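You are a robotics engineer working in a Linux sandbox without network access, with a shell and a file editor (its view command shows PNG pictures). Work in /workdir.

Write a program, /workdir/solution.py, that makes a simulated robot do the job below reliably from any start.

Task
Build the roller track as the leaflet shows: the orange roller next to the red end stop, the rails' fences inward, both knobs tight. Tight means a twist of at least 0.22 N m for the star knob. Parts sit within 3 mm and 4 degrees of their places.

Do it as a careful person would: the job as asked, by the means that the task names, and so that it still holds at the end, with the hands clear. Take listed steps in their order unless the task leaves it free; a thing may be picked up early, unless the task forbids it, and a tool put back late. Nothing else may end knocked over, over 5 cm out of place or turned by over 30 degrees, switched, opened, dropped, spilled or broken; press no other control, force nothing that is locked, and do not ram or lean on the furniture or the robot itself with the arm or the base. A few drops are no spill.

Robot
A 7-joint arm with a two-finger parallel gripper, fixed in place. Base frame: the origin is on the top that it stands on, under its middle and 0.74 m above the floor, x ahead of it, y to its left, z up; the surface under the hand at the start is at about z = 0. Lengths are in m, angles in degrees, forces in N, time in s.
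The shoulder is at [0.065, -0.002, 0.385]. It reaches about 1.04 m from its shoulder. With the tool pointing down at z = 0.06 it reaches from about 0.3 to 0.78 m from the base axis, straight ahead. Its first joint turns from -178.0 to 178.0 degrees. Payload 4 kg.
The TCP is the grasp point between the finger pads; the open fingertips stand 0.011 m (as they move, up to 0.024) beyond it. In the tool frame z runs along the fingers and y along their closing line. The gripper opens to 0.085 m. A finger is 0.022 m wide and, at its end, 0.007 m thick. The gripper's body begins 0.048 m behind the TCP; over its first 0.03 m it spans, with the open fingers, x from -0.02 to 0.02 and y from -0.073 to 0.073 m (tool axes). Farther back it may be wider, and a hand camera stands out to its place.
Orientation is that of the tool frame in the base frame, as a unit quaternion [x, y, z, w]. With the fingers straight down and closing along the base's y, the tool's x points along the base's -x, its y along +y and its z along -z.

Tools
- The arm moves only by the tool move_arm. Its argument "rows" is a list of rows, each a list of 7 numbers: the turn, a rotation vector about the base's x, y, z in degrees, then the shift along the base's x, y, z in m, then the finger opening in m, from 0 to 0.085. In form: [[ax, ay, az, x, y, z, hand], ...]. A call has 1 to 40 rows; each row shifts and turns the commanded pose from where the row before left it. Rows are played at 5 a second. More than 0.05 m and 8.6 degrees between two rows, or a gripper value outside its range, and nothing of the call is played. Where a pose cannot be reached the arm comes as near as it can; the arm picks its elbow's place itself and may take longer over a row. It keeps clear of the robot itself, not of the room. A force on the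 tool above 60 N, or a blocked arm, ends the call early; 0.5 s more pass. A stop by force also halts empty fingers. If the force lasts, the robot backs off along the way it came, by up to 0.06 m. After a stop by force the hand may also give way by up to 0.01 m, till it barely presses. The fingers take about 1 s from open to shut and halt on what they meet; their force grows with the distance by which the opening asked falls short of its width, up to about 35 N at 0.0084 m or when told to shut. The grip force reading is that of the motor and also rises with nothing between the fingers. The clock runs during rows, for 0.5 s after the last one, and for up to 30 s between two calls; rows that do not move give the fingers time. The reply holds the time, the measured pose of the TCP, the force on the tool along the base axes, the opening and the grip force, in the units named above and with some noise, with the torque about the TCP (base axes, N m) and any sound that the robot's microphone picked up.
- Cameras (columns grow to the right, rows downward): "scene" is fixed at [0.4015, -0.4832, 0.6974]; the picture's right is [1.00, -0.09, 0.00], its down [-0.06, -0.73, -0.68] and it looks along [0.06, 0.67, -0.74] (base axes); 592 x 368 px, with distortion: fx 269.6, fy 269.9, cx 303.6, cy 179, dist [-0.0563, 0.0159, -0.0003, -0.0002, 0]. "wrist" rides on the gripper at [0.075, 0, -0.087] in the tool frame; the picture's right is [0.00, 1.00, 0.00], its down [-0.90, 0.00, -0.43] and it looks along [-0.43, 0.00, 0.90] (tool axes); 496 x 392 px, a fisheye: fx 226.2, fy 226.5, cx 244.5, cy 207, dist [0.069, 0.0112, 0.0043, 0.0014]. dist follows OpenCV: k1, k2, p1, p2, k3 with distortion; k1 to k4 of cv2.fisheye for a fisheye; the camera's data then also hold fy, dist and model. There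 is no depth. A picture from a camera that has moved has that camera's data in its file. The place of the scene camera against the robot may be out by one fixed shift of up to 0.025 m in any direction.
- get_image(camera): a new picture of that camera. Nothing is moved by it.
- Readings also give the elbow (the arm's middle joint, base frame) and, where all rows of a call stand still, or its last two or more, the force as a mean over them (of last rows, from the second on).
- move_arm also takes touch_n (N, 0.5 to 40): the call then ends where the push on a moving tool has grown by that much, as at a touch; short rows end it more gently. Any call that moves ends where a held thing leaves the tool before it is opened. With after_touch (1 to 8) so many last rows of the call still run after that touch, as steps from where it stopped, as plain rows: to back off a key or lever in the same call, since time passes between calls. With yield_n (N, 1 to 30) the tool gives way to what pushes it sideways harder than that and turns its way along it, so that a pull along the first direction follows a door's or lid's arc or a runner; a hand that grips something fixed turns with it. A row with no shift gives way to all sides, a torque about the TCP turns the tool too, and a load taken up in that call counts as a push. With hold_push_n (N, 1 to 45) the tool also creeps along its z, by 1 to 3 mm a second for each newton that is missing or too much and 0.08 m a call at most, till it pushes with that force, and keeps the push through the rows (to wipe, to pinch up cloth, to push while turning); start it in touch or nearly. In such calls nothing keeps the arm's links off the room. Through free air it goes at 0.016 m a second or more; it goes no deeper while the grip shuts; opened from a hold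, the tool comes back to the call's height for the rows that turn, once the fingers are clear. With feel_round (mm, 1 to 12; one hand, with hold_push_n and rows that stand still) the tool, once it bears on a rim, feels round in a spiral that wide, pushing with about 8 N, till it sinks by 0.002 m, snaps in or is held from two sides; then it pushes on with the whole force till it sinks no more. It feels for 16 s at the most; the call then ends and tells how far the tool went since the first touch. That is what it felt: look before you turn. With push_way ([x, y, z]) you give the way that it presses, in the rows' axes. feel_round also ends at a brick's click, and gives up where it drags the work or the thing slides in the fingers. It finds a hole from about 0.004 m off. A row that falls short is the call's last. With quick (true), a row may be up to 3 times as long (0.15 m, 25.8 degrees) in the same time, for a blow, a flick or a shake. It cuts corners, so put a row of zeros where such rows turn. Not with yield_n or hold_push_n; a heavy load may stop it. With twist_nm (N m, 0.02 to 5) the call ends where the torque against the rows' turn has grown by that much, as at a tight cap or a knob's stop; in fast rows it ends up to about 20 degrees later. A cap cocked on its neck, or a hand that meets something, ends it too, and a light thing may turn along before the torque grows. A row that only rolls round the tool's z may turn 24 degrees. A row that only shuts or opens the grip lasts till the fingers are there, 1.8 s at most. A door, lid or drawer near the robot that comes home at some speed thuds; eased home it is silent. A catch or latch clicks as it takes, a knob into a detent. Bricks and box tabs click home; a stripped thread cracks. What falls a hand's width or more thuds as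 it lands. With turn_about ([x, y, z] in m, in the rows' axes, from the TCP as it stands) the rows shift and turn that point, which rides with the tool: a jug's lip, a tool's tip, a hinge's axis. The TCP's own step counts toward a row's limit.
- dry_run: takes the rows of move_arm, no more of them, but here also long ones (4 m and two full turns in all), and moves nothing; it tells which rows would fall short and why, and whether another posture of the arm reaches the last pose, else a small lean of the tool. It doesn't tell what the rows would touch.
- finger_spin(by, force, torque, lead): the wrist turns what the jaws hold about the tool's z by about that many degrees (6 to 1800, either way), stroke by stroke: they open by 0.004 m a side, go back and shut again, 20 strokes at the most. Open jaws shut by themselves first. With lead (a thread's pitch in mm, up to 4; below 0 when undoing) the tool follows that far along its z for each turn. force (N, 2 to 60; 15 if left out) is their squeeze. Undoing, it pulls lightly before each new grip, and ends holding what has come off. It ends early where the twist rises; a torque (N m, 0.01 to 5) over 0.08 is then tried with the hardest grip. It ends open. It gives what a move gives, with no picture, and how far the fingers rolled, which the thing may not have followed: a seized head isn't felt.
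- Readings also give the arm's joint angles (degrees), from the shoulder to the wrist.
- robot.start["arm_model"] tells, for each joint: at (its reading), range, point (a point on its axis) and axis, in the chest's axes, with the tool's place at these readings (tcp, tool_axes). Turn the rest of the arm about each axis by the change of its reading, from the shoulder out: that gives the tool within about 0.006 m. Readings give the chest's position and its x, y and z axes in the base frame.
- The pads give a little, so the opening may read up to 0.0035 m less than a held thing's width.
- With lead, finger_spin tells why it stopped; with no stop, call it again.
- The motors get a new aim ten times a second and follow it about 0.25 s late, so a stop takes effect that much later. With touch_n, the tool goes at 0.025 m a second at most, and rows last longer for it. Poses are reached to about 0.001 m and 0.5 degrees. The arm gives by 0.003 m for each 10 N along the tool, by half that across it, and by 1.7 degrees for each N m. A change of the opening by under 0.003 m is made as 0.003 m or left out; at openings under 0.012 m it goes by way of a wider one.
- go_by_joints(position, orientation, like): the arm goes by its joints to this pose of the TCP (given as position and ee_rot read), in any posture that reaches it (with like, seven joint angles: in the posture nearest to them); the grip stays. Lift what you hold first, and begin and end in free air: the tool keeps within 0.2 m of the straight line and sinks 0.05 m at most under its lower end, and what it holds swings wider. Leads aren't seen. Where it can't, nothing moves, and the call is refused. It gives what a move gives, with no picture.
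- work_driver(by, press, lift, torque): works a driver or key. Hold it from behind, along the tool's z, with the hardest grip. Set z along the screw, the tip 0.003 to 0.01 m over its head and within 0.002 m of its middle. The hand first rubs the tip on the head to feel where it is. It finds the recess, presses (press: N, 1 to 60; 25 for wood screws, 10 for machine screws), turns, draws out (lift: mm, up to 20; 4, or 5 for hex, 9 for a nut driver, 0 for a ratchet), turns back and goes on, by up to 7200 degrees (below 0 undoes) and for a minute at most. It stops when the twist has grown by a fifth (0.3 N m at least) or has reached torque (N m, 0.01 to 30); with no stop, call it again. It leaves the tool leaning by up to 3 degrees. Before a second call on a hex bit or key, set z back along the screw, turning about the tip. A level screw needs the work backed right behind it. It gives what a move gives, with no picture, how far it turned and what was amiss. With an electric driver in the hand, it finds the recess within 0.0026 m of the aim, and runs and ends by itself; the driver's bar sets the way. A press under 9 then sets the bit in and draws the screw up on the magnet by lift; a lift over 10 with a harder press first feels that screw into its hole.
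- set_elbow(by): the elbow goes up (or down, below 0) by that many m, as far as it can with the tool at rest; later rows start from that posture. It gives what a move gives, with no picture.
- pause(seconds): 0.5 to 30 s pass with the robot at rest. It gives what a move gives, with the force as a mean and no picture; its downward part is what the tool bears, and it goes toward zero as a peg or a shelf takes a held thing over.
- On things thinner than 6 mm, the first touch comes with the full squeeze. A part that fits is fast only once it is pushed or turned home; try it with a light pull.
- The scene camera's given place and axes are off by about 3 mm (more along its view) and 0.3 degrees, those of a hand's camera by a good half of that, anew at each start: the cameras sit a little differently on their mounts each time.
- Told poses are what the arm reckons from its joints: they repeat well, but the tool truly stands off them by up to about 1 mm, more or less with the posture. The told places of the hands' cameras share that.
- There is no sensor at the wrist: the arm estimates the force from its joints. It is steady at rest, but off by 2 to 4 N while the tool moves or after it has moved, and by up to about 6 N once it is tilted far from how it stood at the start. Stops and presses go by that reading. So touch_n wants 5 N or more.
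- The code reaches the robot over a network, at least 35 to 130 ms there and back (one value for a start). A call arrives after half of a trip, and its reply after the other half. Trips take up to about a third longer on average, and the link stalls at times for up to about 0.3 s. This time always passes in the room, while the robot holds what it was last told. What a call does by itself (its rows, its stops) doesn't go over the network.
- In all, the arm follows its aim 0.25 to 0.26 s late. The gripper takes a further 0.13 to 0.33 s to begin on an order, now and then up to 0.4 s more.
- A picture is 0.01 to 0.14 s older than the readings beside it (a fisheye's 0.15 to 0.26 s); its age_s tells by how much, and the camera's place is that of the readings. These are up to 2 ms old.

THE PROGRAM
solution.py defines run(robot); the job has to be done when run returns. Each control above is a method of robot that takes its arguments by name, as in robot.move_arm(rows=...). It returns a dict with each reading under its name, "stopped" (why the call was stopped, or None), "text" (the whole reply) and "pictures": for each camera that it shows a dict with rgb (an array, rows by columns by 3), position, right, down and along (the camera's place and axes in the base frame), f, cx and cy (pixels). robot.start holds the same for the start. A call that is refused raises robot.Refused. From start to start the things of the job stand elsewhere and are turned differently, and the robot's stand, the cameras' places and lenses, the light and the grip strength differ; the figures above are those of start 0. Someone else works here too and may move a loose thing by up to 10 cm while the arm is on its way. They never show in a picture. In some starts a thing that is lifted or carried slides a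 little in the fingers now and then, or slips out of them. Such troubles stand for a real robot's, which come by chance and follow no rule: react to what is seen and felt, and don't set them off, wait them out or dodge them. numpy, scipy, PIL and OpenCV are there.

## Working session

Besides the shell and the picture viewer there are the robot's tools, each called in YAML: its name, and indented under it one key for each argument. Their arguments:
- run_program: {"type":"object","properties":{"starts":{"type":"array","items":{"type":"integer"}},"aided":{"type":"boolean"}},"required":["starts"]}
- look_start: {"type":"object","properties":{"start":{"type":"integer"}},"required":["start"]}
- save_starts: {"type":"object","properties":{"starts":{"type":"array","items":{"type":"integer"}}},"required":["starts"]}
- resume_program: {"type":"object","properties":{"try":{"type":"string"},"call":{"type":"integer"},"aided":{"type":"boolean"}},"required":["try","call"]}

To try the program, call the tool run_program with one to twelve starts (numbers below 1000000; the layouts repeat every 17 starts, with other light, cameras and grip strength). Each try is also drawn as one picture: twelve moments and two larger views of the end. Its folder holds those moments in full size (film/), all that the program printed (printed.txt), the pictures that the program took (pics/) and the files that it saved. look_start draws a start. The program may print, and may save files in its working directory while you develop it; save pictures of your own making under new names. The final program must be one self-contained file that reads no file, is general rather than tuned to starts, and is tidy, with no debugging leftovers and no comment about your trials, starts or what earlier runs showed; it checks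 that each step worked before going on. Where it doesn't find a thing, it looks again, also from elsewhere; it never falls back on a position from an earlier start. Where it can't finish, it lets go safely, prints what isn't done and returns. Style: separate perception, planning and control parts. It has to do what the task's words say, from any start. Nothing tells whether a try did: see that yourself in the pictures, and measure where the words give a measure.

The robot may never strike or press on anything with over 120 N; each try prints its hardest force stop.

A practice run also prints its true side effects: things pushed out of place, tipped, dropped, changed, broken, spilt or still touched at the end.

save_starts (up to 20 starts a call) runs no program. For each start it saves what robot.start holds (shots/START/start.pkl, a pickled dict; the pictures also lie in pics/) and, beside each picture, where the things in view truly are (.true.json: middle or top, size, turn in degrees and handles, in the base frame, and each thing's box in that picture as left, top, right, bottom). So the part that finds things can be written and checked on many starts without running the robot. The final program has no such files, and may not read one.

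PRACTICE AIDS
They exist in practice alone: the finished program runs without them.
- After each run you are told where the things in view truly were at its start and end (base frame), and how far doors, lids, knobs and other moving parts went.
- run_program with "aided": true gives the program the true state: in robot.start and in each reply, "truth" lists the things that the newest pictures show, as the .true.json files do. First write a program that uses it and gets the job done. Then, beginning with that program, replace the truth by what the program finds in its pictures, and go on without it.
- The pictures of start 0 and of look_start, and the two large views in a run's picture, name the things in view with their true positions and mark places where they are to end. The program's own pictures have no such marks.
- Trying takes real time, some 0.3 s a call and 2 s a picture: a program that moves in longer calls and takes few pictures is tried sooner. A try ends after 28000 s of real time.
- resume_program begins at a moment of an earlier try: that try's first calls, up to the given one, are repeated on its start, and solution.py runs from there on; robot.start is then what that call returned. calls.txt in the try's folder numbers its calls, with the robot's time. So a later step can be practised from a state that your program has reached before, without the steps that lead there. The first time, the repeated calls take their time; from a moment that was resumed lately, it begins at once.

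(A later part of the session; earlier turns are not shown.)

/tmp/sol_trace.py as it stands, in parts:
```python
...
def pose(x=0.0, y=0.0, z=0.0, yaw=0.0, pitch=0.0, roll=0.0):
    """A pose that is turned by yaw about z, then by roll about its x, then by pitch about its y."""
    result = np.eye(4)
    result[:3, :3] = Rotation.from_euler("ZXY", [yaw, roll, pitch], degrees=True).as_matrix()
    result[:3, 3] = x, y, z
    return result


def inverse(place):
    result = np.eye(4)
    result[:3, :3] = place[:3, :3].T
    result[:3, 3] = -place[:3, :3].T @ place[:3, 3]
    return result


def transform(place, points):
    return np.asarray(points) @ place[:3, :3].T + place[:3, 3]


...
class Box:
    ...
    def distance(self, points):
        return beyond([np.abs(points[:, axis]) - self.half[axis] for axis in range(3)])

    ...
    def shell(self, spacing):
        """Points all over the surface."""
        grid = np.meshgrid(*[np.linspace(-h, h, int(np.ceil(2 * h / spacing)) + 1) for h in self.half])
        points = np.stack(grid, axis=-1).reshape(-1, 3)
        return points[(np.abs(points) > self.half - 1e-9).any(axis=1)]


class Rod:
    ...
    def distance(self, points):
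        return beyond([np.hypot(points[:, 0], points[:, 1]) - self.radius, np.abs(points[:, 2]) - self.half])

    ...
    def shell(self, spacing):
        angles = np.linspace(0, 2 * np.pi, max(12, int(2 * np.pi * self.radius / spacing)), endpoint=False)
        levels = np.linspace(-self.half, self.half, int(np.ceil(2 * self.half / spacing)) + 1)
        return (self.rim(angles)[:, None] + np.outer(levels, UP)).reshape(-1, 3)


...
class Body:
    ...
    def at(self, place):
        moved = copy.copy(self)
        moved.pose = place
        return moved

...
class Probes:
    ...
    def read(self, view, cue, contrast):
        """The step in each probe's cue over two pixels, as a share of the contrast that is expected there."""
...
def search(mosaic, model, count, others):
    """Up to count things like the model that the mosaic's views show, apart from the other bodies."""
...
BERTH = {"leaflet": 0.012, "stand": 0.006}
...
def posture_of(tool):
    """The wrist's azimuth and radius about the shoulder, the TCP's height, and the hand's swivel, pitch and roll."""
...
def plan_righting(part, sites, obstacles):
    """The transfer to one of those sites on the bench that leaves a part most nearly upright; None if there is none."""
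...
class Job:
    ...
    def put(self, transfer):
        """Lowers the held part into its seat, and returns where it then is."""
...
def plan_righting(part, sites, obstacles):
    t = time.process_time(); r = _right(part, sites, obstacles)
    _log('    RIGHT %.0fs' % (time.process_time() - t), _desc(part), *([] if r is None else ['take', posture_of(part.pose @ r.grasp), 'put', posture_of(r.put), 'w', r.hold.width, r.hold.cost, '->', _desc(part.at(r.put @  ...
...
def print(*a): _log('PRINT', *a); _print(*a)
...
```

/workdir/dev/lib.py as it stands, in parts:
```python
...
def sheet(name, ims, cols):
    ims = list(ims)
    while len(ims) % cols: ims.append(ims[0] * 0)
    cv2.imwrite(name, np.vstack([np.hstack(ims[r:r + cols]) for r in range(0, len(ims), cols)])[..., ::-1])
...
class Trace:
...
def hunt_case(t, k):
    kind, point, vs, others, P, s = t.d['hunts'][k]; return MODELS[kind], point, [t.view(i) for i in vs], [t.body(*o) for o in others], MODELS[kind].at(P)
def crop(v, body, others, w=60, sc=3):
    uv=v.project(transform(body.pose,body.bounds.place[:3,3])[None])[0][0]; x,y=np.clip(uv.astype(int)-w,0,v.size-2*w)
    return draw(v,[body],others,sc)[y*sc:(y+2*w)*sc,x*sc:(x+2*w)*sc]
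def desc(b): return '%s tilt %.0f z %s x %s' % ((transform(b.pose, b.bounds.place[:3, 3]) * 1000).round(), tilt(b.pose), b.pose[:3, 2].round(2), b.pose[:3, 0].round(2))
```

run_program:
  starts: [34,36,37,39,40,42,45,46,47,49]
  aided: true

```text
start 34: the program ran to its end; ended at 632 s after 311 calls; force stops 0; side effects: none; picture: runs/038_start34/film.png
truly, at the start (base frame, m): steel roller middle [0.33, 0.637, 0.019], turned -90.0 degrees; steel roller middle [0.33, 0.413, 0.019], turned -90.0 degrees; steel roller middle [0.33, 0.525, 0.019], turned -90.0 degrees; steel roller middle [0.33, 0.469, 0.019], turned -90.0 degrees; brake roller middle [0.33, 0.581, 0.019], turned -90.0 degrees; guide rail middle [0.282, -0.014, 0.013], turned -3.0 degrees; guide rail middle [0.39, -0.123, 0.013], turned 0.0 degrees; star knob middle [0.414, -0.284, 0.02], turned 42.0 degrees; star knob middle [0.331, -0.224, 0.02], turned -117.0 degrees; leaflet middle [0.636, 0.245, 0.133], turned -86.0 degrees; track frame middle [0.33, 0.2, 0.039], turned -90.0 degrees
truly, at the end (base frame, m): steel roller middle [0.331, 0.208, 0.038], turned -90.0 degrees; steel roller middle [0.33, 0.32, 0.038], turned -90.0 degrees; steel roller middle [0.33, 0.152, 0.038], turned -90.0 degrees; steel roller middle [0.33, 0.265, 0.038], turned -90.0 degrees; brake roller middle [0.33, 0.097, 0.038], turned -90.0 degrees; guide rail middle [0.428, 0.2, 0.059], turned -90.0 degrees; guide rail middle [0.231, 0.201, 0.059], turned 90.0 degrees; star knob middle [0.227, 0.2, 0.076], turned 80.0 degrees; star knob middle [0.563, 0.015, 0.015], turned -88.0 degrees; track frame middle [0.33, 0.2, 0.039], turned -90.0 degrees; leaflet middle [0.636, 0.245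, 0.133], turned -86.0 degrees
DROP rail 14 of 20
Setback: the rail slipped out of the fingers
DROP knob 7 of 25
Setback: the knob slipped out of the fingers
Setback: the hand can't get at the knob
Not done: left knob not fitted

start 36: the program ran to its end; ended at 769 s after 402 calls; force stops 0; side effects: none; picture: runs/038_start36/film.png
truly, at the start (base frame, m): steel roller middle [0.28, 0.687, 0.019], turned -90.0 degrees; steel roller middle [0.28, 0.463, 0.019], turned -90.0 degrees; steel roller middle [0.28, 0.575, 0.019], turned -90.0 degrees; steel roller middle [0.28, 0.519, 0.019], turned -90.0 degrees; brake roller middle [0.28, 0.631, 0.019], turned -90.0 degrees; guide rail middle [0.372, 0.046, 0.013], turned -3.0 degrees; guide rail middle [0.298, -0.024, 0.013], turned 1.0 degrees; star knob middle [0.274, -0.17, 0.02], turned -96.0 degrees; star knob middle [0.468, -0.126, 0.02], turned -19.0 degrees; track frame middle [0.28, 0.25, 0.039], turned -90.0 degrees; leaflet middle [0.582, 0.389, 0.133], turned -80.0 degrees
truly, at the end (base frame, m): steel roller middle [0.281, 0.204, 0.038], turned -89.0 degrees; steel roller middle [0.28, 0.372, 0.038], turned -89.0 degrees; steel roller middle [0.28, 0.261, 0.038], turned -89.0 degrees; steel roller middle [0.28, 0.316, 0.038], turned -89.0 degrees; brake roller middle [0.281, 0.148, 0.038], turned -89.0 degrees; guide rail middle [0.379, 0.253, 0.059], turned -89.0 degrees; guide rail middle [0.182, 0.251, 0.059], turned 91.0 degrees; star knob middle [0.383, 0.254, 0.076], turned -52.0 degrees; star knob middle [0.178, 0.251, 0.076], turned 35.0 degrees; track frame middle [0.28, 0.252, 0.039], turned -89.0 degrees; leaflet middle [0.582, 0.389, 0.133],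 turned -80.0 degrees
DROP rail 2 of 14
Setback: the rail slipped out of the fingers
DROP knob 27 of 28
Setback: the knob slipped out of the fingers
Setback: the knob is not where it was seen
Setback: the knob is not where it was seen
The roller track is built.

start 37: the program ran to its end; ended at 562 s after 290 calls; force stops 0; side effects: none; picture: runs/038_start37/film.png
truly, at the start (base frame, m): steel roller middle [0.33, 0.637, 0.019], turned -90.0 degrees; steel roller middle [0.33, 0.413, 0.019], turned -90.0 degrees; steel roller middle [0.33, 0.525, 0.019], turned -90.0 degrees; steel roller middle [0.33, 0.469, 0.019], turned -90.0 degrees; brake roller middle [0.33, 0.581, 0.019], turned -90.0 degrees; guide rail middle [0.374, 0.005, 0.013], turned 3.0 degrees; guide rail middle [0.281, -0.093, 0.013], turned -8.0 degrees; star knob middle [0.145, -0.219, 0.02], turned -29.0 degrees; star knob middle [0.328, -0.179, 0.02], turned -169.0 degrees; track frame middle [0.33, 0.2, 0.039], turned -90.0 degrees; leaflet middle [0.623, 0.285, 0.133], turned -87.0 degrees
truly, at the end (base frame, m): steel roller middle [0.357, 0.207, 0.038], turned -90.0 degrees; steel roller middle [0.358, 0.32, 0.038], turned -90.0 degrees; steel roller middle [0.357, 0.151, 0.038], turned -90.0 degrees; steel roller middle [0.358, 0.263, 0.038], turned -90.0 degrees; brake roller middle [0.356, 0.096, 0.038], turned -90.0 degrees; guide rail middle [0.257, 0.2, 0.059], turned 90.0 degrees; guide rail middle [0.503, 0.188, 0.013], turned -90.0 degrees; star knob middle [0.145, -0.219, 0.02], turned -29.0 degrees; star knob middle [0.328, -0.179, 0.02], turned -169.0 degrees
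Setback: the rail is not where it was seen
DROP rail 8 of 14
Setback: the rail slipped out of the fingers
Setback: the left rail is not to be seen in its seat
Setback: the frame is not where it was seen
Setback: the hand can't get at the rail
Not done: left rail not fitted, right knob not fitted, left knob not fitted

start 39: the program ran to its end; ended at 578 s after 317 calls; force stops 0; side effects: none; picture: runs/038_start39/film.png
truly, at the start (base frame, m): steel roller middle [0.28, 0.537, 0.019], turned -90.0 degrees; steel roller middle [0.28, 0.313, 0.019], turned -90.0 degrees; steel roller middle [0.28, 0.425, 0.019], turned -90.0 degrees; steel roller middle [0.28, 0.369, 0.019], turned -90.0 degrees; brake roller middle [0.28, 0.481, 0.019], turned -90.0 degrees; guide rail middle [0.283, -0.136, 0.013], turned -7.0 degrees; guide rail middle [0.28, -0.225, 0.013], turned 4.0 degrees; star knob middle [0.248, -0.332, 0.02], turned -22.0 degrees; star knob middle [0.392, -0.349, 0.02], turned 40.0 degrees; leaflet middle [0.553, 0.183, 0.133], turned -94.0 degrees; track frame middle [0.28, 0.1, 0.039], turned -90.0 degrees
truly, at the end (base frame, m): steel roller middle [0.28, 0.052, 0.038], turned -90.0 degrees; steel roller middle [0.28, 0.22, 0.038], turned -90.0 degrees; steel roller middle [0.281, 0.109, 0.038], turned -90.0 degrees; steel roller middle [0.28, 0.165, 0.038], turned -90.0 degrees; brake roller middle [0.281, -0.003, 0.038], turned -90.0 degrees; guide rail middle [0.379, 0.1, 0.059], turned -90.0 degrees; guide rail middle [0.181, 0.101, 0.059], turned 90.0 degrees; star knob middle [0.177, 0.1, 0.076], turned 71.0 degrees; star knob middle [0.383, 0.1, 0.076], turned -73.0 degrees; track frame middle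 [0.28, 0.1, 0.039], turned -90.0 degrees; leaflet middle [0.553, 0.183, 0.133], turned -94.0 degrees
DROP rail 21 of 24
Setback: the rail slipped out of the fingers
DROP knob 5 of 18
Setback: the knob slipped out of the fingers
The roller track is built.

start 40: the program ran to its end; ended at 845 s after 355 calls; force stops 0; side effects: none; picture: runs/038_start40/film.png
truly, at the start (base frame, m): steel roller middle [0.33, 0.337, 0.019], turned -90.0 degrees; steel roller middle [0.33, 0.113, 0.019], turned -90.0 degrees; steel roller middle [0.33, 0.225, 0.019], turned -90.0 degrees; steel roller middle [0.33, 0.169, 0.019], turned -90.0 degrees; brake roller middle [0.33, 0.281, 0.019], turned -90.0 degrees; guide rail middle [0.357, -0.313, 0.013], turned 9.0 degrees; guide rail middle [0.314, -0.392, 0.013], turned 0.0 degrees; star knob middle [0.215, -0.563, 0.02], turned -128.0 degrees; star knob middle [0.359, -0.48, 0.02], turned -173.0 degrees; track frame middle [0.33, -0.1, 0.039], turned -90.0 degrees; leaflet middle [0.645, -0.202, 0.133], turned -86.0 degrees
truly, at the end (base frame, m): steel roller middle [0.331, -0.149, 0.038], turned -90.0 degrees; steel roller middle [0.33, 0.02, 0.038], turned -90.0 degrees; steel roller middle [0.33, -0.093, 0.038], turned -90.0 degrees; steel roller middle [0.33, -0.036, 0.038], turned -90.0 degrees; brake roller middle [0.33, -0.204, 0.038], turned -90.0 degrees; guide rail middle [0.429, -0.1, 0.059], turned -90.0 degrees; guide rail middle [0.278, -0.101, 0.066], turned 90.0 degrees; star knob middle [0.215, -0.563, 0.02], turned -128.0 degrees; star knob middle [0.359, -0.48, 0.02], turned -173.0 degrees; track frame middle [0.33, -0.1, 0.039], turned -90.0 degrees; leaflet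 middle [0.645, -0.202, 0.133], turned -86.0 degrees
DROP rail 19 of 11
Setback: the rail slipped out of the fingers
Setback: the rail slipped out of the fingers
Setback: the rail is not where it was seen
Setback: the rail slipped out of the fingers
Setback: the hand can't get at the rail
Not done: right rail not fitted, right knob not fitted, left knob not fitted

start 42: the program ran to its end; ended at 851 s after 423 calls; force stops 0; side effects: none; picture: runs/038_start42/film.png
truly, at the start (base frame, m): steel roller middle [0.33, 0.737, 0.019], turned -90.0 degrees; steel roller middle [0.33, 0.513, 0.019], turned -90.0 degrees; steel roller middle [0.33, 0.625, 0.019], turned -90.0 degrees; steel roller middle [0.33, 0.569, 0.019], turned -90.0 degrees; brake roller middle [0.33, 0.681, 0.019], turned -90.0 degrees; guide rail middle [0.333, 0.096, 0.013], turned -5.0 degrees; guide rail middle [0.294, -0.033, 0.013], turned 3.0 degrees; star knob middle [0.256, -0.191, 0.02], turned -147.0 degrees; star knob middle [0.393, -0.116, 0.02], turned 37.0 degrees; leaflet middle [0.595, 0.246, 0.133], turned -92.0 degrees; track frame middle [0.33, 0.3, 0.039], turned -90.0 degrees
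truly, at the end (base frame, m): steel roller middle [0.329, 0.253, 0.038], turned -90.0 degrees; steel roller middle [0.33, 0.42, 0.038], turned -90.0 degrees; steel roller middle [0.331, 0.308, 0.038], turned -90.0 degrees; steel roller middle [0.33, 0.364, 0.038], turned -90.0 degrees; brake roller middle [0.33, 0.196, 0.038], turned -90.0 degrees; guide rail middle [0.231, 0.301, 0.059], turned 90.0 degrees; guide rail middle [0.429, 0.3, 0.059], turned -90.0 degrees; star knob middle [0.227, 0.3, 0.076], turned -89.0 degrees; star knob middle [0.433, 0.3, 0.076], turned -171.0 degrees; leaflet middle [0.595, 0.246, 0.133], turned -92.0 degrees; track frame middle [0.33, 0.3, 0.039], turned -90.0 degrees
DROP rail 16 of 24
Setback: the rail slipped out of the fingers
DROP knob 1 of 23
Setback: the knob slipped out of the fingers
Setback: the fingers did not shut on the knob
The roller track is built.

start 45: the program ran to its end; ended at 915 s after 445 calls; force stops 0; side effects: none; picture: runs/038_start45/film.png
truly, at the start (base frame, m): steel roller middle [0.33, 0.537, 0.019], turned -90.0 degrees; steel roller middle [0.33, 0.313, 0.019], turned -90.0 degrees; steel roller middle [0.33, 0.425, 0.019], turned -90.0 degrees; steel roller middle [0.33, 0.369, 0.019], turned -90.0 degrees; brake roller middle [0.33, 0.481, 0.019], turned -90.0 degrees; guide rail middle [0.304, -0.129, 0.013], turned -179.0 degrees; guide rail middle [0.415, -0.206, 0.013], turned -6.0 degrees; star knob middle [0.203, -0.228, 0.02], turned 177.0 degrees; star knob middle [0.306, -0.354, 0.02], turned 79.0 degrees; track frame middle [0.33, 0.1, 0.039], turned -90.0 degrees
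truly, at the end (base frame, m): steel roller middle [0.33, 0.052, 0.038], turned -90.0 degrees; steel roller middle [0.33, 0.219, 0.038], turned -90.0 degrees; steel roller middle [0.33, 0.108, 0.038], turned -90.0 degrees; steel roller middle [0.33, 0.164, 0.038], turned -90.0 degrees; brake roller middle [0.331, -0.003, 0.038], turned -90.0 degrees; guide rail middle [0.429, 0.101, 0.059], turned -90.0 degrees; guide rail middle [0.231, 0.1, 0.059], turned 90.0 degrees; star knob middle [0.433, 0.1, 0.076], turned -135.0 degrees; star knob middle [0.227, 0.1, 0.076], turned 61.0 degrees; track frame middle [0.33, 0.1, 0.039], turned -90.0 degrees; leaflet middle [0.634, 0.097, 0.133], turned -94.0 degrees
DROP rail 19 of 19
Setback: the rail slipped out of the fingers
DROP knob 11 of 25
Setback: the knob slipped out of the fingers
The roller track is built.

start 46: the program ran to its end; ended at 563 s after 298 calls; force stops 0; side effects: none; picture: runs/038_start46/film.png
truly, at the start (base frame, m): steel roller middle [0.28, 0.587, 0.019], turned -90.0 degrees; steel roller middle [0.28, 0.363, 0.019], turned -90.0 degrees; steel roller middle [0.28, 0.475, 0.019], turned -90.0 degrees; steel roller middle [0.28, 0.419, 0.019], turned -90.0 degrees; brake roller middle [0.28, 0.531, 0.019], turned -90.0 degrees; guide rail middle [0.23, -0.099, 0.013], turned 1.0 degrees; guide rail middle [0.27, -0.165, 0.013], turned 3.0 degrees; star knob middle [0.229, -0.311, 0.02], turned 85.0 degrees; star knob middle [0.434, -0.236, 0.02], turned 19.0 degrees; track frame middle [0.28, 0.15, 0.039], turned -90.0 degrees
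truly, at the end (base frame, m): steel roller middle [0.28, 0.102, 0.038], turned -90.0 degrees; steel roller middle [0.28, 0.271, 0.038], turned -90.0 degrees; steel roller middle [0.28, 0.159, 0.038], turned -90.0 degrees; steel roller middle [0.28, 0.214, 0.038], turned -90.0 degrees; brake roller middle [0.28, 0.047, 0.038], turned -90.0 degrees; guide rail middle [0.181, 0.15, 0.059], turned 90.0 degrees; guide rail middle [0.378, 0.15, 0.059], turned -90.0 degrees; star knob middle [0.177, 0.15, 0.076], turned -158.0 degrees; star knob middle [0.383, 0.15, 0.076], turned 55.0 degrees; track frame middle [0.28, 0.15, 0.039], turned -90.0 degrees; leaflet middle [0.566, 0.209, 0.133], turned -73.0 degrees
DROP knob 11 of 32
Setback: the knob slipped out of the fingers
The roller track is built.

start 47: the program ran to its end; ended at 557 s after 306 calls; force stops 0; side effects: none; picture: runs/038_start47/film.png
truly, at the start (base frame, m): steel roller middle [0.33, 0.637, 0.019], turned -90.0 degrees; steel roller middle [0.33, 0.413, 0.019], turned -90.0 degrees; steel roller middle [0.33, 0.525, 0.019], turned -90.0 degrees; steel roller middle [0.33, 0.469, 0.019], turned -90.0 degrees; brake roller middle [0.33, 0.581, 0.019], turned -90.0 degrees; guide rail middle [0.293, 0.003, 0.013], turned -3.0 degrees; guide rail middle [0.26, -0.117, 0.013], turned -13.0 degrees; star knob middle [0.249, -0.235, 0.02], turned 174.0 degrees; star knob middle [0.312, -0.22, 0.02], turned 110.0 degrees; track frame middle [0.33, 0.2, 0.039], turned -90.0 degrees; leaflet middle [0.581, 0.273, 0.133], turned -95.0 degrees
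truly, at the end (base frame, m): steel roller middle [0.33, 0.151, 0.038], turned -90.0 degrees; steel roller middle [0.33, 0.319, 0.038], turned -90.0 degrees; steel roller middle [0.33, 0.207, 0.038], turned -90.0 degrees; steel roller middle [0.33, 0.263, 0.038], turned -90.0 degrees; brake roller middle [0.33, 0.096, 0.038], turned -90.0 degrees; guide rail middle [0.429, 0.2, 0.059], turned -90.0 degrees; guide rail middle [0.231, 0.2, 0.059], turned 90.0 degrees; star knob middle [0.227, 0.2, 0.076], turned -100.0 degrees; star knob middle [0.433, 0.2, 0.076], turned -121.0 degrees; leaflet middle [0.581, 0.273, 0.133], turned -95.0 degrees; track frame middle [0.33, 0.2, 0.039], turned -90.0 degrees
DROP knob 1 of 25
Setback: the knob slipped out of the fingers
The roller track is built.

start 49: the program ran to its end; ended at 536 s after 290 calls; force stops 0; side effects: none; picture: runs/038_start49/film.png
truly, at the start (base frame, m): steel roller middle [0.613, 0.146, 0.019], turned -135.0 degrees; steel roller middle [0.455, -0.012, 0.019], turned -135.0 degrees; steel roller middle [0.534, 0.067, 0.019], turned -135.0 degrees; steel roller middle [0.494, 0.028, 0.019], turned -135.0 degrees; brake roller middle [0.573, 0.107, 0.019], turned -135.0 degrees; guide rail middle [0.13, -0.305, 0.013], turned -43.0 degrees; guide rail middle [0.031, -0.32, 0.013], turned -55.0 degrees; star knob middle [-0.104, -0.353, 0.02], turned 168.0 degrees; star knob middle [0.095, -0.617, 0.02], turned -117.0 degrees; leaflet middle [0.453, -0.462, 0.133], turned -134.0 degrees; track frame middle [0.304, -0.163, 0.039], turned -135.0 degrees
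truly, at the end (base frame, m): steel roller middle [0.27, -0.197, 0.038], turned -135.0 degrees; steel roller middle [0.389, -0.079, 0.038], turned -135.0 degrees; steel roller middle [0.31, -0.158, 0.038], turned -135.0 degrees; steel roller middle [0.349, -0.118, 0.038], turned -135.0 degrees; brake roller middle [0.231, -0.236, 0.038], turned -135.0 degrees; guide rail middle [0.375, -0.232, 0.059], turned -135.0 degrees; guide rail middle [0.235, -0.093, 0.059], turned 45.0 degrees; star knob middle [0.231, -0.089, 0.076], turned -117.0 degrees; star knob middle [0.277, -0.463, 0.016], turned -50.0 degrees; track frame middle [0.304, -0.162, 0.039], turned -135.0 degrees; leaflet middle [0.453, -0.462, 0.133], turned -134.0 degrees
Setback: the rail slipped out of the fingers
DROP rail 9 of 22
Setback: the rail slipped out of the fingers
DROP knob 4 of 18
Setback: the knob slipped out of the fingers
Setback: the hand can't get at the knob
Not done: left knob not fitted
```

```bash
cd /workdir; for s in 34 49 37 40; do echo == $s; grep -n "PRINT\|HUNT\|RIGHT\|UNWIND" runs/038_start$s/trace.txt | cut -c1-250; done
```

```text
== 34
158:PRINT DROP rail 14 of 20
161:PRINT Setback: the rail slipped out of the fingers
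184:    HUNT0 rail [377. 154.  71.] 4 views 27s s0.65 w0.59 [376. 153.  79.] tilt 6 z [-0.04  0.09  1.  ] x [ 0.35 -0.93  0.1 ] no 0.65
193:    HUNT1 rail [378. 154.  71.] 4 views 27s s0.64 w0.56 [376. 153.  79.] tilt 6 z [-0.03  0.09  1.  ] x [ 0.35 -0.93  0.1 ] no 0.64
202:    HUNT2 rail [377. 153.  71.] 4 views 24s s0.68 w0.54 [376. 153.  79.] tilt 5 z [-0.03  0.09  1.  ] x [ 0.35 -0.93  0.1 ] no 0.68
211:    HUNT3 rail [369. 168.  68.] 4 views 26s s0.67 w0.56 [376. 153.  79.] tilt 6 z [-0.03  0.1   1.  ] x [ 0.35 -0.93  0.1 ] no 0.67
246:PRINT DROP knob 7 of 25
249:PRINT Setback: the knob slipped out of the fingers
295:    HUNT4 knob [568.  14.  12.] 4 views 12s s0.67 w0.57 [565.  16.  15.] tilt 83 z [-0.94 -0.32  0.12] x [-0.25  0.41 -0.88] OK
296:    RIGHT 1s [565.  16.  15.] tilt 83 z [-0.94 -0.32  0.12] x [-0.25  0.41 -0.88]
317:    RIGHT 1s [565.  16.  15.] tilt 83 z [-0.94 -0.32  0.12] x [-0.25  0.41 -0.88]
318:PRINT Setback: the hand can't get at the knob
321:PRINT Not done: left knob not fitted
== 49
132:PRINT Setback: the rail slipped out of the fingers
179:PRINT DROP rail 9 of 22
182:PRINT Setback: the rail slipped out of the fingers
230:PRINT DROP knob 4 of 18
233:PRINT Setback: the knob slipped out of the fingers
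249:    UNWIND
281:    HUNT0 knob [ 280. -471.   29.] 4 views 15s s0.79 w0.74 [ 277. -465.   16.] tilt 91 z [-0.77 -0.64 -0.02] x [ 0.34 -0.39 -0.86] OK
282:    RIGHT 3s [ 277. -465.   16.] tilt 91 z [-0.77 -0.64 -0.02] x [ 0.34 -0.39 -0.86]
303:    RIGHT 2s [ 277. -465.   16.] tilt 91 z [-0.77 -0.64 -0.02] x [ 0.34 -0.39 -0.86]
304:PRINT Setback: the hand can't get at the knob
307:PRINT Not done: left knob not fitted
== 37
132:PRINT Setback: the rail is not where it was seen
154:PRINT DROP rail 8 of 14
157:PRINT Setback: the rail slipped out of the fingers
179:    HUNT0 rail [364. 133.  72.] 4 views 28s s0.78 w0.58 [362. 135.  82.] tilt 5 z [0.04 0.08 1.  ] x [ 0.6   0.8  -0.08] OK
248:PRINT Setback: the left rail is not to be seen in its seat
269:    HUNT1 rail [429. 197.  55.] 4 views 26s s0.80 w0.65 [429. 202.  58.] tilt 2 z [-0.04  0.    1.  ] x [-0.01 -1.    0.  ] OK
284:PRINT Setback: the frame is not where it was seen
300:    RIGHT 1s [504. 188.  13.] tilt 0 z [-0. -0.  1.] x [-0.01 -1.   -0.  ]
301:PRINT Setback: the hand can't get at the rail
304:PRINT Not done: left rail not fitted, right knob not fitted, left knob not fitted
== 40
137:PRINT DROP rail 19 of 11
140:PRINT Setback: the rail slipped out of the fingers
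161:    HUNT0 rail [279. -97.  60.] 3 views 22s s0.70 w0.21 [ 274. -104.   50.] tilt 140 z [ 0.64 -0.   -0.77] x [-0.02 -1.   -0.01] OK
162:    RIGHT 0s [ 274. -104.   50.] tilt 140 z [ 0.64 -0.   -0.77] x [-0.02 -1.   -0.01]
174:PRINT Setback: the rail slipped out of the fingers
194:    HUNT1 rail [ 285. -100.   70.] 3 views 20s s0.69 w0.29 [274. -97.  48.] tilt 28 z [ 0.47 -0.01  0.88] x [0.02 1.   0.01] no 0.00
212:    HUNT2 rail [285. -99.  67.] 3 views 21s s0.64 w0.30 [ 284. -102.   71.] tilt 92 z [ 1.   -0.01 -0.04] x [0.01 1.   0.01] no 0.64
213:    RIGHT 3s [ 284. -102.   71.] tilt 92 z [ 1.   -0.01 -0.04] x [0.01 1.   0.01] take [-37.56   0.28   0.1  -53.28  12.46  -2.04] put [ -33.88    0.29    0.06 -142.91   -0.     42.  ] w 0.003 0 -> [ 313. -398.   44.] tilt 48 z [ 0.04 -0.74  0.67
218:PRINT Setback: the rail is not where it was seen
238:    HUNT3 rail [284. -96.  60.] 3 views 19s s0.64 w0.25 [ 284. -101.   69.] tilt 91 z [ 1.   -0.02 -0.02] x [0.02 1.   0.01] no 0.00
256:    HUNT4 rail [ 285. -101.   68.] 3 views 15s s0.64 w0.28 [274. -97.  49.] tilt 38 z [-0.62  0.    0.79] x [-0.01 -1.   -0.01] no 0.00
263:    HUNT5 rail [285. -94.  67.] 3 views 15s s0.68 w0.38 [273. -97.  47.] tilt 29 z [ 0.48 -0.01  0.87] x [0.02 1.   0.01] no 0.00
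275:    UNWIND
284:    HUNT6 rail [ 286. -102.   69.] 3 views 16s s0.78 w0.29 [ 274. -104.   50.] tilt 140 z [ 0.64 -0.   -0.77] x [-0.01 -1.   -0.01] OK
285:    RIGHT 0s [ 274. -104.   50.] tilt 140 z [ 0.64 -0.   -0.77] x [-0.01 -1.   -0.01]
297:PRINT Setback: the rail slipped out of the fingers
317:    HUNT7 rail [281. -96.  60.] 3 views 17s s0.78 w0.21 [ 274. -104.   50.] tilt 140 z [ 0.64 -0.   -0.77] x [-0.01 -1.   -0.01] OK
318:    RIGHT 0s [ 274. -104.   50.] tilt 140 z [ 0.64 -0.   -0.77] x [-0.01 -1.   -0.01]
342:    RIGHT 0s [ 274. -104.   50.] tilt 140 z [ 0.64 -0.   -0.77] x [-0.01 -1.   -0.01]
343:PRINT Setback: the hand can't get at the rail
346:PRINT Not done: right rail not fitted, right knob not fitted, left knob not fitted
```

```bash
cd /workdir; sed -n '222,300p' runs/038_start37/trace.txt | grep -v "survey\.\|look_round" | sed 's/ J \[[^]]*\]//' | cut -c1-290
```

```text
#209 375.7 put.lay_rail.feel_to 1 ['touch_n'] [0.4122, 0.199, 0.0852] y-90.3 p3.3 r-0.3 F [0.1, 0.8, 0.1] T [-0.56, -0.16, 0.2] g 0.0029 32.9 stopped in row 1: touch miss [ 0.5  0.4  5.1  0.3  0.3 -0.3]
#210 378.1 put.lay_rail 9 ['hold_push_n'] [0.4124, 0.1989, 0.085] y-90.3 p3.4 r0.2 F [-0.7, 0.7, 5.6] T [0.19, -0.09, 0.09] g 0.0029 33.5 miss [ 0.2 -0.1 -0.2  0.1 -0.4 -0. ]
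#211 379.0 put.follow 1  [0.4113, 0.198, 0.1076] y-90.1 p2.6 r-0.2 F [0.9, -0.7, -3.3] T [0.23, 0.07, 0.0] g 0.0029 33.1 miss [-0.4 -0.6 -3.5 -0.4  0.2 -0.1]
#212 380.8 _tr.travel.follow 5  [0.3661, 0.1986, 0.1303] y-90.2 p2.9 r0.2 F [0.2, 0.3, -2.3] T [0.1, 0.06, 0.03] g 0.0029 33.1 miss [-0.6 -0.2 -0.8 -0.1 -0.1 -0.2]
#213 381.9 put.aim.look.shoot.rest 0  [0.3663, 0.1987, 0.1304] y-90.1 p3.0 r0.1 F [0.2, -0.1, -2.5] T [0.14, 0.04, 0.01] g 0.0029 33.1
    fit120 v55 aim.fit_held rail s0.84 w0.71 moved [-0.02 -0.33 -1.23 -0.37  0.19  0.09] at [386.9 199.7  94. ] -90.4
    fit121 v55 aim.fit_held rail s0.88 w0.88 moved [ 0.08  0.01 -2.7  -0.02 -0.26 -0.02] at [387.2 199.6  92.6] -90.5
    fit122 v55 aim.locate_frame frame s0.80 w0.71 moved [0.19 0.06 0.06 0.12 0.05 0.  ] at [330.6 200.3   0.1] -90.3
#215 384.0 put.lay_rail.follow 3  [0.4125, 0.1987, 0.1148] y-90.1 p3.0 r0.2 F [0.0, -0.1, -0.8] T [-0.12, 0.07, 0.23] g 0.0029 32.8 miss [ 0.7 -0.   0.5  0.2  0.2 -0.1]
#216 384.8 put.lay_rail.follow 1  [0.4118, 0.199, 0.103] y-89.7 p3.0 r0.6 F [-0.1, -0.4, -2.0] T [0.05, 0.15, 0.18] g 0.0029 33.5 miss [ 0.   0.3 -0.3  0.1 -0.2  0.3]
#217 386.6 put.lay_rail.feel_to 1 ['touch_n'] [0.4117, 0.1988, 0.0849] y-90.1 p3.0 r0.2 F [-0.9, -1.1, 0.4] T [0.61, 0.03, 0.12] g 0.0029 33.5 stopped in row 1: touch miss [-0.1  0.1  3.6  0.2  0.2 -0.1]
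#218 389.1 put.lay_rail 9 ['hold_push_n'] [0.4122, 0.1997, 0.0848] y-90.2 p3.0 r0.7 F [-1.5, -0.3, 2.9] T [0.39, -0.08, 0.05] g 0.0029 32.6 miss [ 0.5  0.9 -0.1 -0.  -0.5 -0.1]
#219 390.7 release.set_opening 1  [0.4123, 0.1995, 0.0847] y-90.3 p3.0 r0.6 F [-0.5, -0.2, -2.3] T [0.18, -0.1, 0.02] g 0.0139 0.0 miss [ 0.1 -0.2 -0.1  0.   0.2 -0.1]
#220 391.7 release.follow 1  [0.411, 0.1963, 0.1217] y-90.2 p2.8 r0.3 F [1.6, 1.3, -2.6] T [-0.2, 0.19, 0.07] g 0.0139 0.0 miss [-0.9 -1.1 -2.9 -0.2  0.2  0.1]
#221 393.1 check_seated.follow 1  [0.4115, 0.1956, 0.1367] y-90.2 p2.7 r0.4 F [0.9, -1.2, -1.5] T [0.23, 0.14, -0.06] g 0.0803 0.1 miss [ 0.6  0.   0.  -0.1 -0.1 -0. ]
#222 394.2 check_seated.look.shoot.rest 0  [0.4115, 0.1957, 0.1367] y-90.2 p2.8 r0.5 F [0.9, -1.0, -1.5] T [0.2, 0.14, -0.05] g 0.0847 0.1
    fit123 v56 inspect.locate_frame frame s0.66 w0.58 moved [-0.48 -0.26 -0.19 -0.02  0.    0.06] at [330.3 200.8  -0.2] -90.3
    fit124 v56 check_seated.inspect rail s0.91 w0.56 moved [-0.16 -0.59  0.34 -0.16  0.8   0.16] at [432.6 200.9  49. ] -90.4
#224 395.7 check_seated.follow 1  [0.4112, 0.1948, 0.1625] y-90.2 p2.8 r0.6 F [1.1, 0.3, -3.6] T [-0.03, 0.29, 0.03] g 0.0847 0.1 miss [-0.1  0.3  0.8 -0.  -0.2 -0. ]
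#225 396.8 check_seated.look.shoot.rest 0  [0.4111, 0.1943, 0.1619] y-90.2 p2.7 r0.4 F [1.0, 0.0, -2.9] T [0.02, 0.25, 0.05] g 0.0847 0.0
    fit125 v57 inspect.locate_frame frame s0.67 w0.60 moved [ 0.1   0.32 -0.16  0.02 -0.02  0.05] at [330.6 200.7  -0.2] -90.2
    fit126 v57 check_seated.inspect rail s0.91 w0.60 moved [-0.4  -0.36  1.25 -0.04  0.8   0.16] at [432.9 201.1  49.9] -90.4
#227 398.4 check_seated.follow 1  [0.4105, 0.1943, 0.1818] y-90.2 p2.8 r0.5 F [-0.5, -0.8, -3.4] T [0.27, -0.06, 0.04] g 0.0847 0.0 miss [-0.4  0.9 -0.1  0.1 -0.1 -0. ]
#228 399.4 check_seated.look.shoot.rest 0  [0.4106, 0.1944, 0.1816] y-90.2 p2.7 r0.4 F [-0.5, -0.6, -3.3] T [0.24, -0.05, 0.06] g 0.0847 0.0
    fit127 v58 inspect.locate_frame frame s0.73 w0.68 moved [ 0.05  0.34  0.2  -0.05  0.04 -0.1 ] at [331.  200.6   0.2] -90.3
    fit128 v58 check_seated.inspect rail s0.86 w0.60 moved [-0.42 -0.04  1.26  0.31  0.61  0.05] at [433.2 201.1  49.9] -90.5
PRINT Setback: the left rail is not to be seen in its seat
#230 401.0 _bu.let_go 1  [0.4103, 0.1939, 0.1999] y-90.3 p2.8 r0.5 F [0.1, 0.4, -2.9] T [0.02, -0.08, 0.05] g 0.0847 0.1 miss [-0.3 -0.5  0.2  0.1 -0.1 -0.2]
#231 409.3 _tr.travel.follow 38  [0.1265, 0.3735, 0.3197] y79.9 p-15.0 r-0.1 F [0.9, 0.4, -0.2] T [-0.03, 0.1, 0.11] g 0.0847 0.2 miss [ 0.7 -1.1 -0.  -0.1 -0.1 -0.2]
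#234 413.5 _tr.travel.follow 12  [0.3515, 0.2444, 0.3202] y40.5 p-14.7 r-0.0 F [0.2, 0.4, -2.2] T [-0.04, 0.02, 0.08] g 0.0847 0.2 miss [ 0.3 -0.2  0.5 -0.2  0.3  0.4]
#237 417.8 _tr.travel.follow 12  [0.4394, 0.0002, 0.3195] y-0.3 p-15.3 r0.4 F [0.2, 2.3, -0.5] T [-0.22, 0.09, 0.09] g 0.0847 0.2 miss [-0.9 -0.1 -0.2  0.4 -0.2 -0.4]
#240 422.0 _tr.travel.follow 12  [0.3512, -0.2443, 0.3194] y-40.0 p-15.0 r-0.3 F [0.4, 0.8, -1.0] T [0.11, 0.21, 0.22] g 0.0847 0.1 miss [-0.3 -0.  -0.3 -0.2  0.2 -0.1]
#243 426.5 _tr.travel.follow 13  [0.1259, -0.3733, 0.3201] y-79.7 p-15.2 r-0.1 F [1.9, 0.2, -1.8] T [0.03, 0.3, 0.03] g 0.0847 0.0 miss [-0.4  1.2  0.4 -0.1  0.   0.2]
    stock 6.2s [('leaflet', 0.528, 0.28, -0.0, 3), ('rack', 0.331, 0.413, 0.019, 0), ('rack', 0.331, 0.47, 0.018, 0), ('rack', 0.331, 0.637, 0.018, 0), ('rack', 0.331, 0.525, 0.018, 180), ('rack', 0.331, 0.581, 0.019, 0), ('knob', 0.329, -0.178, 0.0, 9), ('knob', 0.146, -0.219, 0.0, 31), (
#246 454.6 _tr.travel.follow 31  [0.372, 0.1657, 0.2034] y28.3 p-12.9 r-0.1 F [0.9, 0.0, -1.1] T [0.16, 0.12, 0.21] g 0.0847 0.0 miss [ 0.9 -0.7 -0.4 -0.1  0.1  0.1]
#249 458.2 _tr.travel.follow 9  [0.4347, 0.1223, 0.2] y28.3 p-0.3 r25.2 F [-0.3, 1.7, 0.0] T [-0.2, -0.09, 0.23] g 0.0847 0.1 miss [ 0.5 -0.3  0.3  0.2 -0.2  0. ]
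#252 462.1 _tr.travel.follow 9  [0.464, 0.2162, 0.2123] y27.8 p25.1 r0.1 F [-1.2, -1.1, -0.3] T [0.21, -0.04, 0.16] g 0.0847 0.1 miss [-0.4  0.5 -0.4  0.   0.1 -0.2]
#255 465.7 _tr.travel.follow 9  [0.3699, 0.2418, 0.1999] y28.3 p0.2 r-25.2 F [0.3, -0.1, 0.2] T [0.15, 0.06, 0.29] g 0.0847 0.1 miss [-0.3 -0.3 -0.2 -0.3  0.   0.1]
    HUNT1 rail [429. 197.  55.] 4 views 26s s0.80 w0.65 [429. 202.  58.] tilt 2 z [-0.04  0.    1.  ] x [-0.01 -1.    0.  ] OK
#258 498.2 _tr.travel.follow 15  [0.4075, 0.1814, 0.1793] y89.6 p-0.3 r-2.2 F [-0.2, 0.2, -0.1] T [-0.02, -0.01, 0.13] g 0.0223 0.0 miss [-0.4 -0.3  0.1  0.2 -0.2  0.2]
#259 499.3 approach.look.shoot.rest 0  [0.4074, 0.1814, 0.1794] y89.6 p-0.3 r-2.2 F [0.0, 0.0, -0.2] T [0.06, 0.02, 0.1] g 0.0223 0.1
    fit160 v68 ranked.settle rail s0.86 w0.64 moved [ 0.21 -0.32 -0.18 -0.01  0.01  0.15] at [433.3 201.3  45.4] -90.4
#261 500.6 take.follow 2  [0.4095, 0.1814, 0.1138] y89.7 p0.2 r-1.8 F [-0.1, -1.3, -1.5] T [0.25, 0.02, 0.13] g 0.0223 0.1 miss [ 0.1  0.5 -0.7 -0.3  0.2  0. ]
#262 501.7 take.look.shoot.rest 0  [0.4098, 0.1811, 0.1143] y89.5 p0.1 r-1.9 F [0.5, -0.7, -2.3] T [0.16, 0.1, 0.09] g 0.0223 0.1
    fit161 v69 ranked.settle rail s0.91 w0.51 moved [ 0.63  0.36 -0.35 -0.03 -0.02 -0.01] at [433.7 200.7  45. ] -90.4
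#264 504.0 take.feel_to 1 ['touch_n'] [0.4114, 0.1802, 0.0795] y89.5 p0.2 r-1.8 F [-0.1, 1.3, 0.2] T [-0.24, 0.26, 0.34] g 0.0223 0.0 miss [-0.1 -0.2  0.5 -0.2  0.2 -0.1]
#265 505.6 take.set_opening 1  [0.4114, 0.1803, 0.0795] y89.7 p0.1 r-1.9 F [-0.5, 1.6, 0.6] T [-0.45, 0.3, 0.39] g 0.0029 32.9 miss [-0.1 -0.1  0.5 -0.1  0.1  0.1]
#266 507.5 take.follow 3  [0.4564, 0.1803, 0.1251] y89.5 p0.2 r-1.9 F [0.6, -0.3, -3.5] T [-0.02, 0.1, 0.03] g 0.0029 33.1 miss [ 0.   0.   0.6 -0.2  0.  -0.2]
#267 509.3 _tr.travel.follow 5  [0.3653, 0.1805, 0.1313] y89.9 p-0.2 r-0.1 F [-1.1, 0.2, -2.3] T [-0.13, -0.05, 0.31] g 0.0029 33.8 miss [-0.2 -0.6  0.1  0.3 -0.1  0.2]
#268 510.4 put.aim.look.shoot.rest 0  [0.3653, 0.1809, 0.1309] y89.9 p-0.2 r-0.1 F [-0.7, -0.1, -1.9] T [-0.05, -0.04, 0.29] g 0.0029 32.8
    fit162 v70 aim.fit_held rail s0.88 w0.86 moved [ 0.17  0.23  0.55  0.21  0.06 -0.13] at [386.7 201.4  96.3] -90.3
    fit163 v70 aim.fit_held rail s0.86 w0.82 moved [-0.21  0.11  1.63 -0.03  0.04 -0.13] at [386.5 201.7  97.4] -90.3
    fit164 v70 aim.locate_frame frame s0.06 w0.05 moved [ 1.42  1.74 -0.36 -0.03 -0.03  0.12] at [331.1 200.4  -0.4] -90.2
PRINT Setback: the frame is not where it was seen
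#270 512.9 _tr.travel.follow 5  [0.4568, 0.1809, 0.1244] y89.7 p0.3 r-1.8 F [-0.6, -1.1, -1.7] T [0.31, -0.09, 0.12] g 0.0029 33.6 miss [ 0.5  0.5 -0.1 -0.2  0.1 -0. ]
#271 515.1 let_go.feel_to 2 ['touch_n'] [0.4561, 0.1807, 0.097] y89.7 p0.3 r-1.6 F [-0.8, -1.3, -0.2] T [0.25, 0.12, 0.21] g 0.0029 33.0 stopped in row 2: touch miss [-0.7 -0.2 19.5  0.   0.2 -0. ]
#272 516.3 let_go.set_opening 1  [0.4562, 0.1807, 0.0969] y89.6 p0.2 r-1.7 F [0.3, -0.9, -0.9] T [0.23, 0.11, 0.2] g 0.0171 0.1 miss [ 0.1 -0.  -0.1  0.1 -0.1 -0.1]
#273 517.3 _bu.let_go 2  [0.4559, 0.1802, 0.167] y89.7 p0.2 r-1.9 F [1.0, -0.8, -2.7] T [0.12, 0.13, -0.04] g 0.0168 0.1 miss [-0.3 -0.5  0.1 -0.  -0.2  0.1]
#274 520.9 _tr.travel.follow 15  [0.2787, 0.3107, 0.3196] y55.0 p-15.1 r-0.2 F [1.3, -0.2, -2.2] T [0.12, 0.22, 0.09] g 0.0853 0.1 miss [ 0.8 -0.4 -0.3 -0.1 -0.2 -0.1]
#277 525.4 _tr.travel.follow 13  [0.427, 0.098, 0.3204] y15.2 p-15.2 r0.1 F [-0.4, 0.3, -2.2] T [0.03, -0.12, 0.11] g 0.0853 0.0 miss [ 0.1 -0.3  0.5  0.1 -0.2  0.1]
#280 529.6 _tr.travel.follow 12  [0.404, -0.1614, 0.3199] y-25.1 p-14.8 r0.1 F [0.9, 2.4, -0.3] T [-0.25, 0.28, 0.01] g 0.0853 0.1 miss [-0.2 -0.9  0.   0.2  0.1 -0.2]
#283 533.9 _tr.travel.follow 12  [0.2198, -0.3432, 0.3199] y-64.9 p-15.1 r0.2 F [0.4, 0.1, -1.8] T [0.08, 0.13, 0.17] g 0.0853 0.1 miss [-0.7  1.   0.  -0.  -0.2  0.1]
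#286 538.1 _tr.travel.follow 12  [-0.0387, -0.3668, 0.3197] y-105.1 p-15.0 r-0.3 F [-0.4, -0.7, -1.4] T [0.17, -0.02, 0.25] g 0.0853 0.0 miss [-0.4  0.1 -0.2  0.1  0.3 -0.2]
    stock 6.3s [('leaflet', 0.527, 0.28, 0.0, 3), ('rack', 0.331, 0.413, 0.019, 0), ('rack', 0.331, 0.47, 0.018, 0), ('rack', 0.331, 0.637, 0.018, 0), ('rack', 0.331, 0.525, 0.018, 180), ('rack', 0.331, 0.581, 0.019, 0), ('rail', 0.508, 0.188, 0.001, -90), ('knob', 0.329, -0.178, 0.0, 10),
    RIGHT 1s [504. 188.  13.] tilt 0 z [-0. -0.  1.] x [-0.01 -1.   -0.  ]
```

View /workdir/runs/038_start37/film.png

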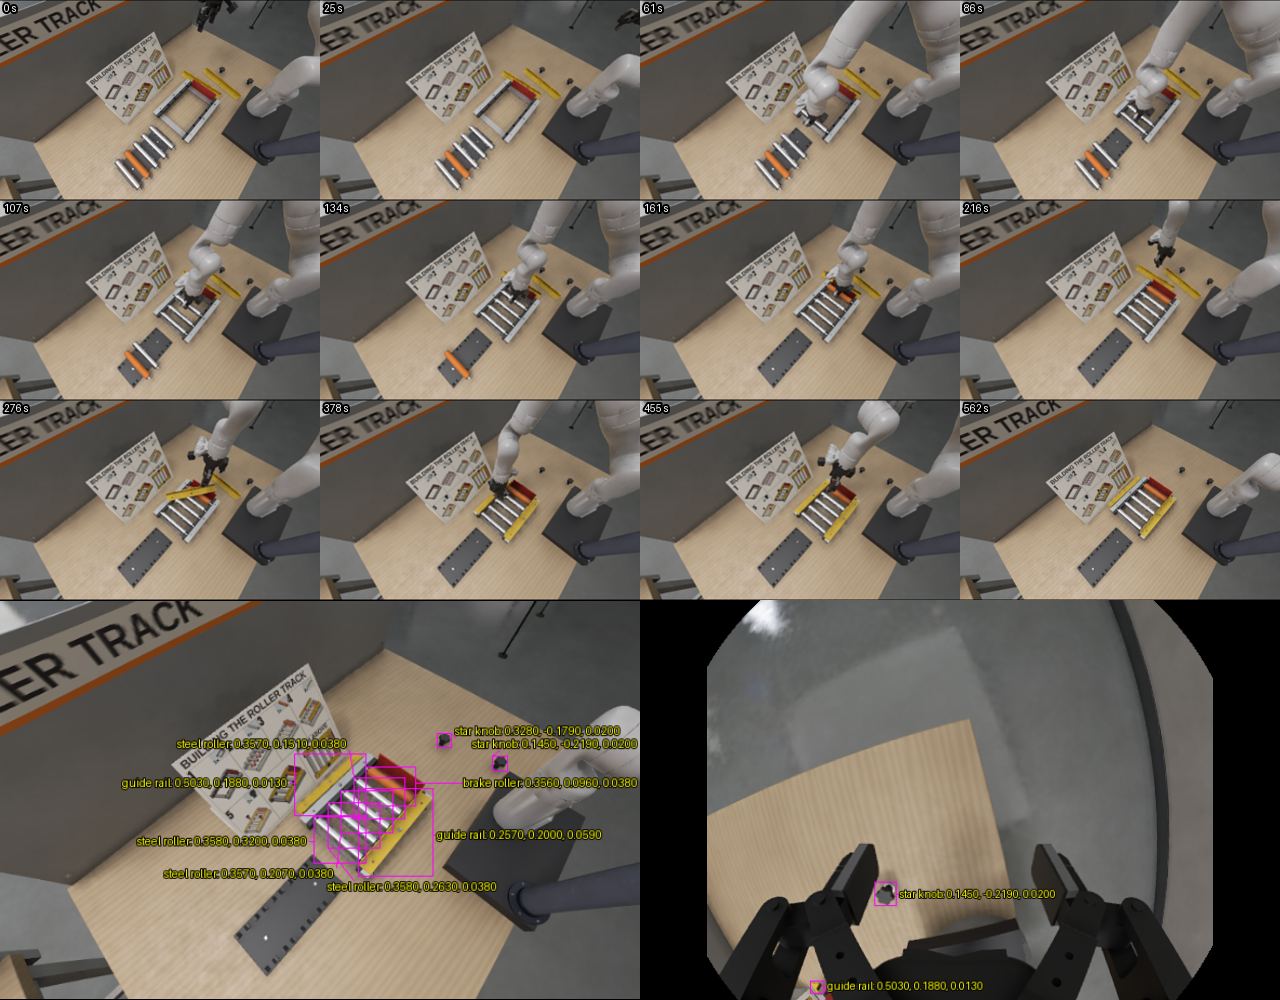

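```bash
cd /workdir; cat > dev/k5.py <<'E'
exec(open('/workdir/dev/lib.py').read())
ims=[]
for run,k in (('038_start34',4),('038_start49',0)):
    t=Trace(run); m,p,V,O,b=hunt_case(t,k)
    pts=transform(b.pose,b.shell(0.004)); print(run,desc(b),[(o.kind,round(o.distance(pts).min()*1000,1)) for o in O if o.distance(pts).min()<0.05])
    ims+=[crop(v,b,O,w=70,sc=2) for v in V]
    for berth in (0.012,0.008,0.005,0.002,0.0):
        BERTH['leaflet']=berth
        r=plan_righting(b,[np.array([0.33,-0.22])if run[-2:]=='34' else np.array([0.095,-0.617]), np.array([0.13,-0.305])],O)
        print('  berth',berth, None if r is None else (round(r.cost),posture_of(b.pose@r.grasp),r.hold.width,r.hold.cost,desc(b.at(r.put@inverse(r.grasp)))))
sheet('/workdir/m1.png',ims,4)
E
python3 dev/k5.py; python3 - <<'E'
import re,glob,numpy as np,collections
n=0;A=[];R=[]
for f in sorted(glob.glob('/workdir/runs/0[123][0-9]_*/trace.txt')):
    if int(f.split('/')[-2][:3])<19: continue
    L=[l for l in open(f) if l[0]=='#']
    for i,l in enumerate(L):
        if 'lay_rail.feel_to' in l:
            z=lambda s: float(re.search(r' \[[-\d.]+, [-\d.]+, ([-\d.]+)\] y',s)[1])*1000
            up=float(re.search(r'miss \[([^]]*)\]',l)[1].split()[2])-1; j=i
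            while j+1<len(L) and 'lay_rail' in L[j+1].split()[2]: j+=1
            end=up+z(L[j])-z(l); ok='release' in L[j+1]
            A.append((up,end,ok))
            if end>2.2: R.append((f.split('/')[-2],l.split()[0],round(up,1),round(end,1),j-i,ok))
A=np.array(A); print(len(A),'first touch >2:',(A[:,0]>2).sum(),'>10:',(A[:,0]>10).sum(),'retried',(A[:,2]==0).sum()); print(R)
E
```

```text
038_start34 [565.  16.  15.] tilt 83 z [-0.94 -0.32  0.12] x [-0.25  0.41 -0.88] [('leaflet', np.float64(2.0))]
  berth 0.012 None
  berth 0.008 None
  berth 0.005 None
  berth 0.002 (105, array([ -8.67,   0.3 ,   0.04,  27.58, -38.05,  -2.28]), 0.0374, 30, '[ 330. -220.   19.] tilt 0 z [ 0. -0.  1.] x [-0.36  0.93  0.  ]')
  berth 0.0 (90, array([ -8.47,   0.3 ,   0.03,  27.39, -38.05,  -2.28]), 0.0374, 15, '[ 330. -220.   19.] tilt 0 z [ 0. -0.  1.] x [-0.36  0.93  0.  ]')
038_start49 [ 277. -465.   16.] tilt 91 z [-0.77 -0.64 -0.02] x [ 0.34 -0.39 -0.86] [('leaflet', np.float64(14.2))]
  berth 0.012 None
  berth 0.008 None
  berth 0.005 None
  berth 0.002 (109, array([-78.47,   0.56,   0.04, -62.09,  21.14,   0.95]), 0.0374, 30, '[  95. -617.   19.] tilt 0 z [0. 0. 1.] x [ 0.06 -1.    0.  ]')
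  berth 0.0 (109, array([-75.81,   0.54,   0.03, -64.75,  16.14,   0.95]), 0.0374, 15, '[  96. -618.   20.] tilt 5 z [ 0.05 -0.07  1.  ] x [ 0.89 -0.45 -0.08]')
227 first touch >2: 46 >10: 36 retried 7
[('023_start250', '#126', 4.6, 4.5, 1, False), ('025_start6', '#31', 17.1, 4.0, 2, False), ('028_start257', '#78', 3.2, 3.1, 1, True), ('029_start20', '#126', 3.1, 3.1, 1, True), ('029_start26', '#187', 2.5, 2.3, 1, True), ('034_start278', '#146', 2.7, 2.6, 1, True), ('038_start37', '#209', 4.1, 3.9, 1, False), ('038_start37', '#217', 2.6, 2.5, 1, True)]
```

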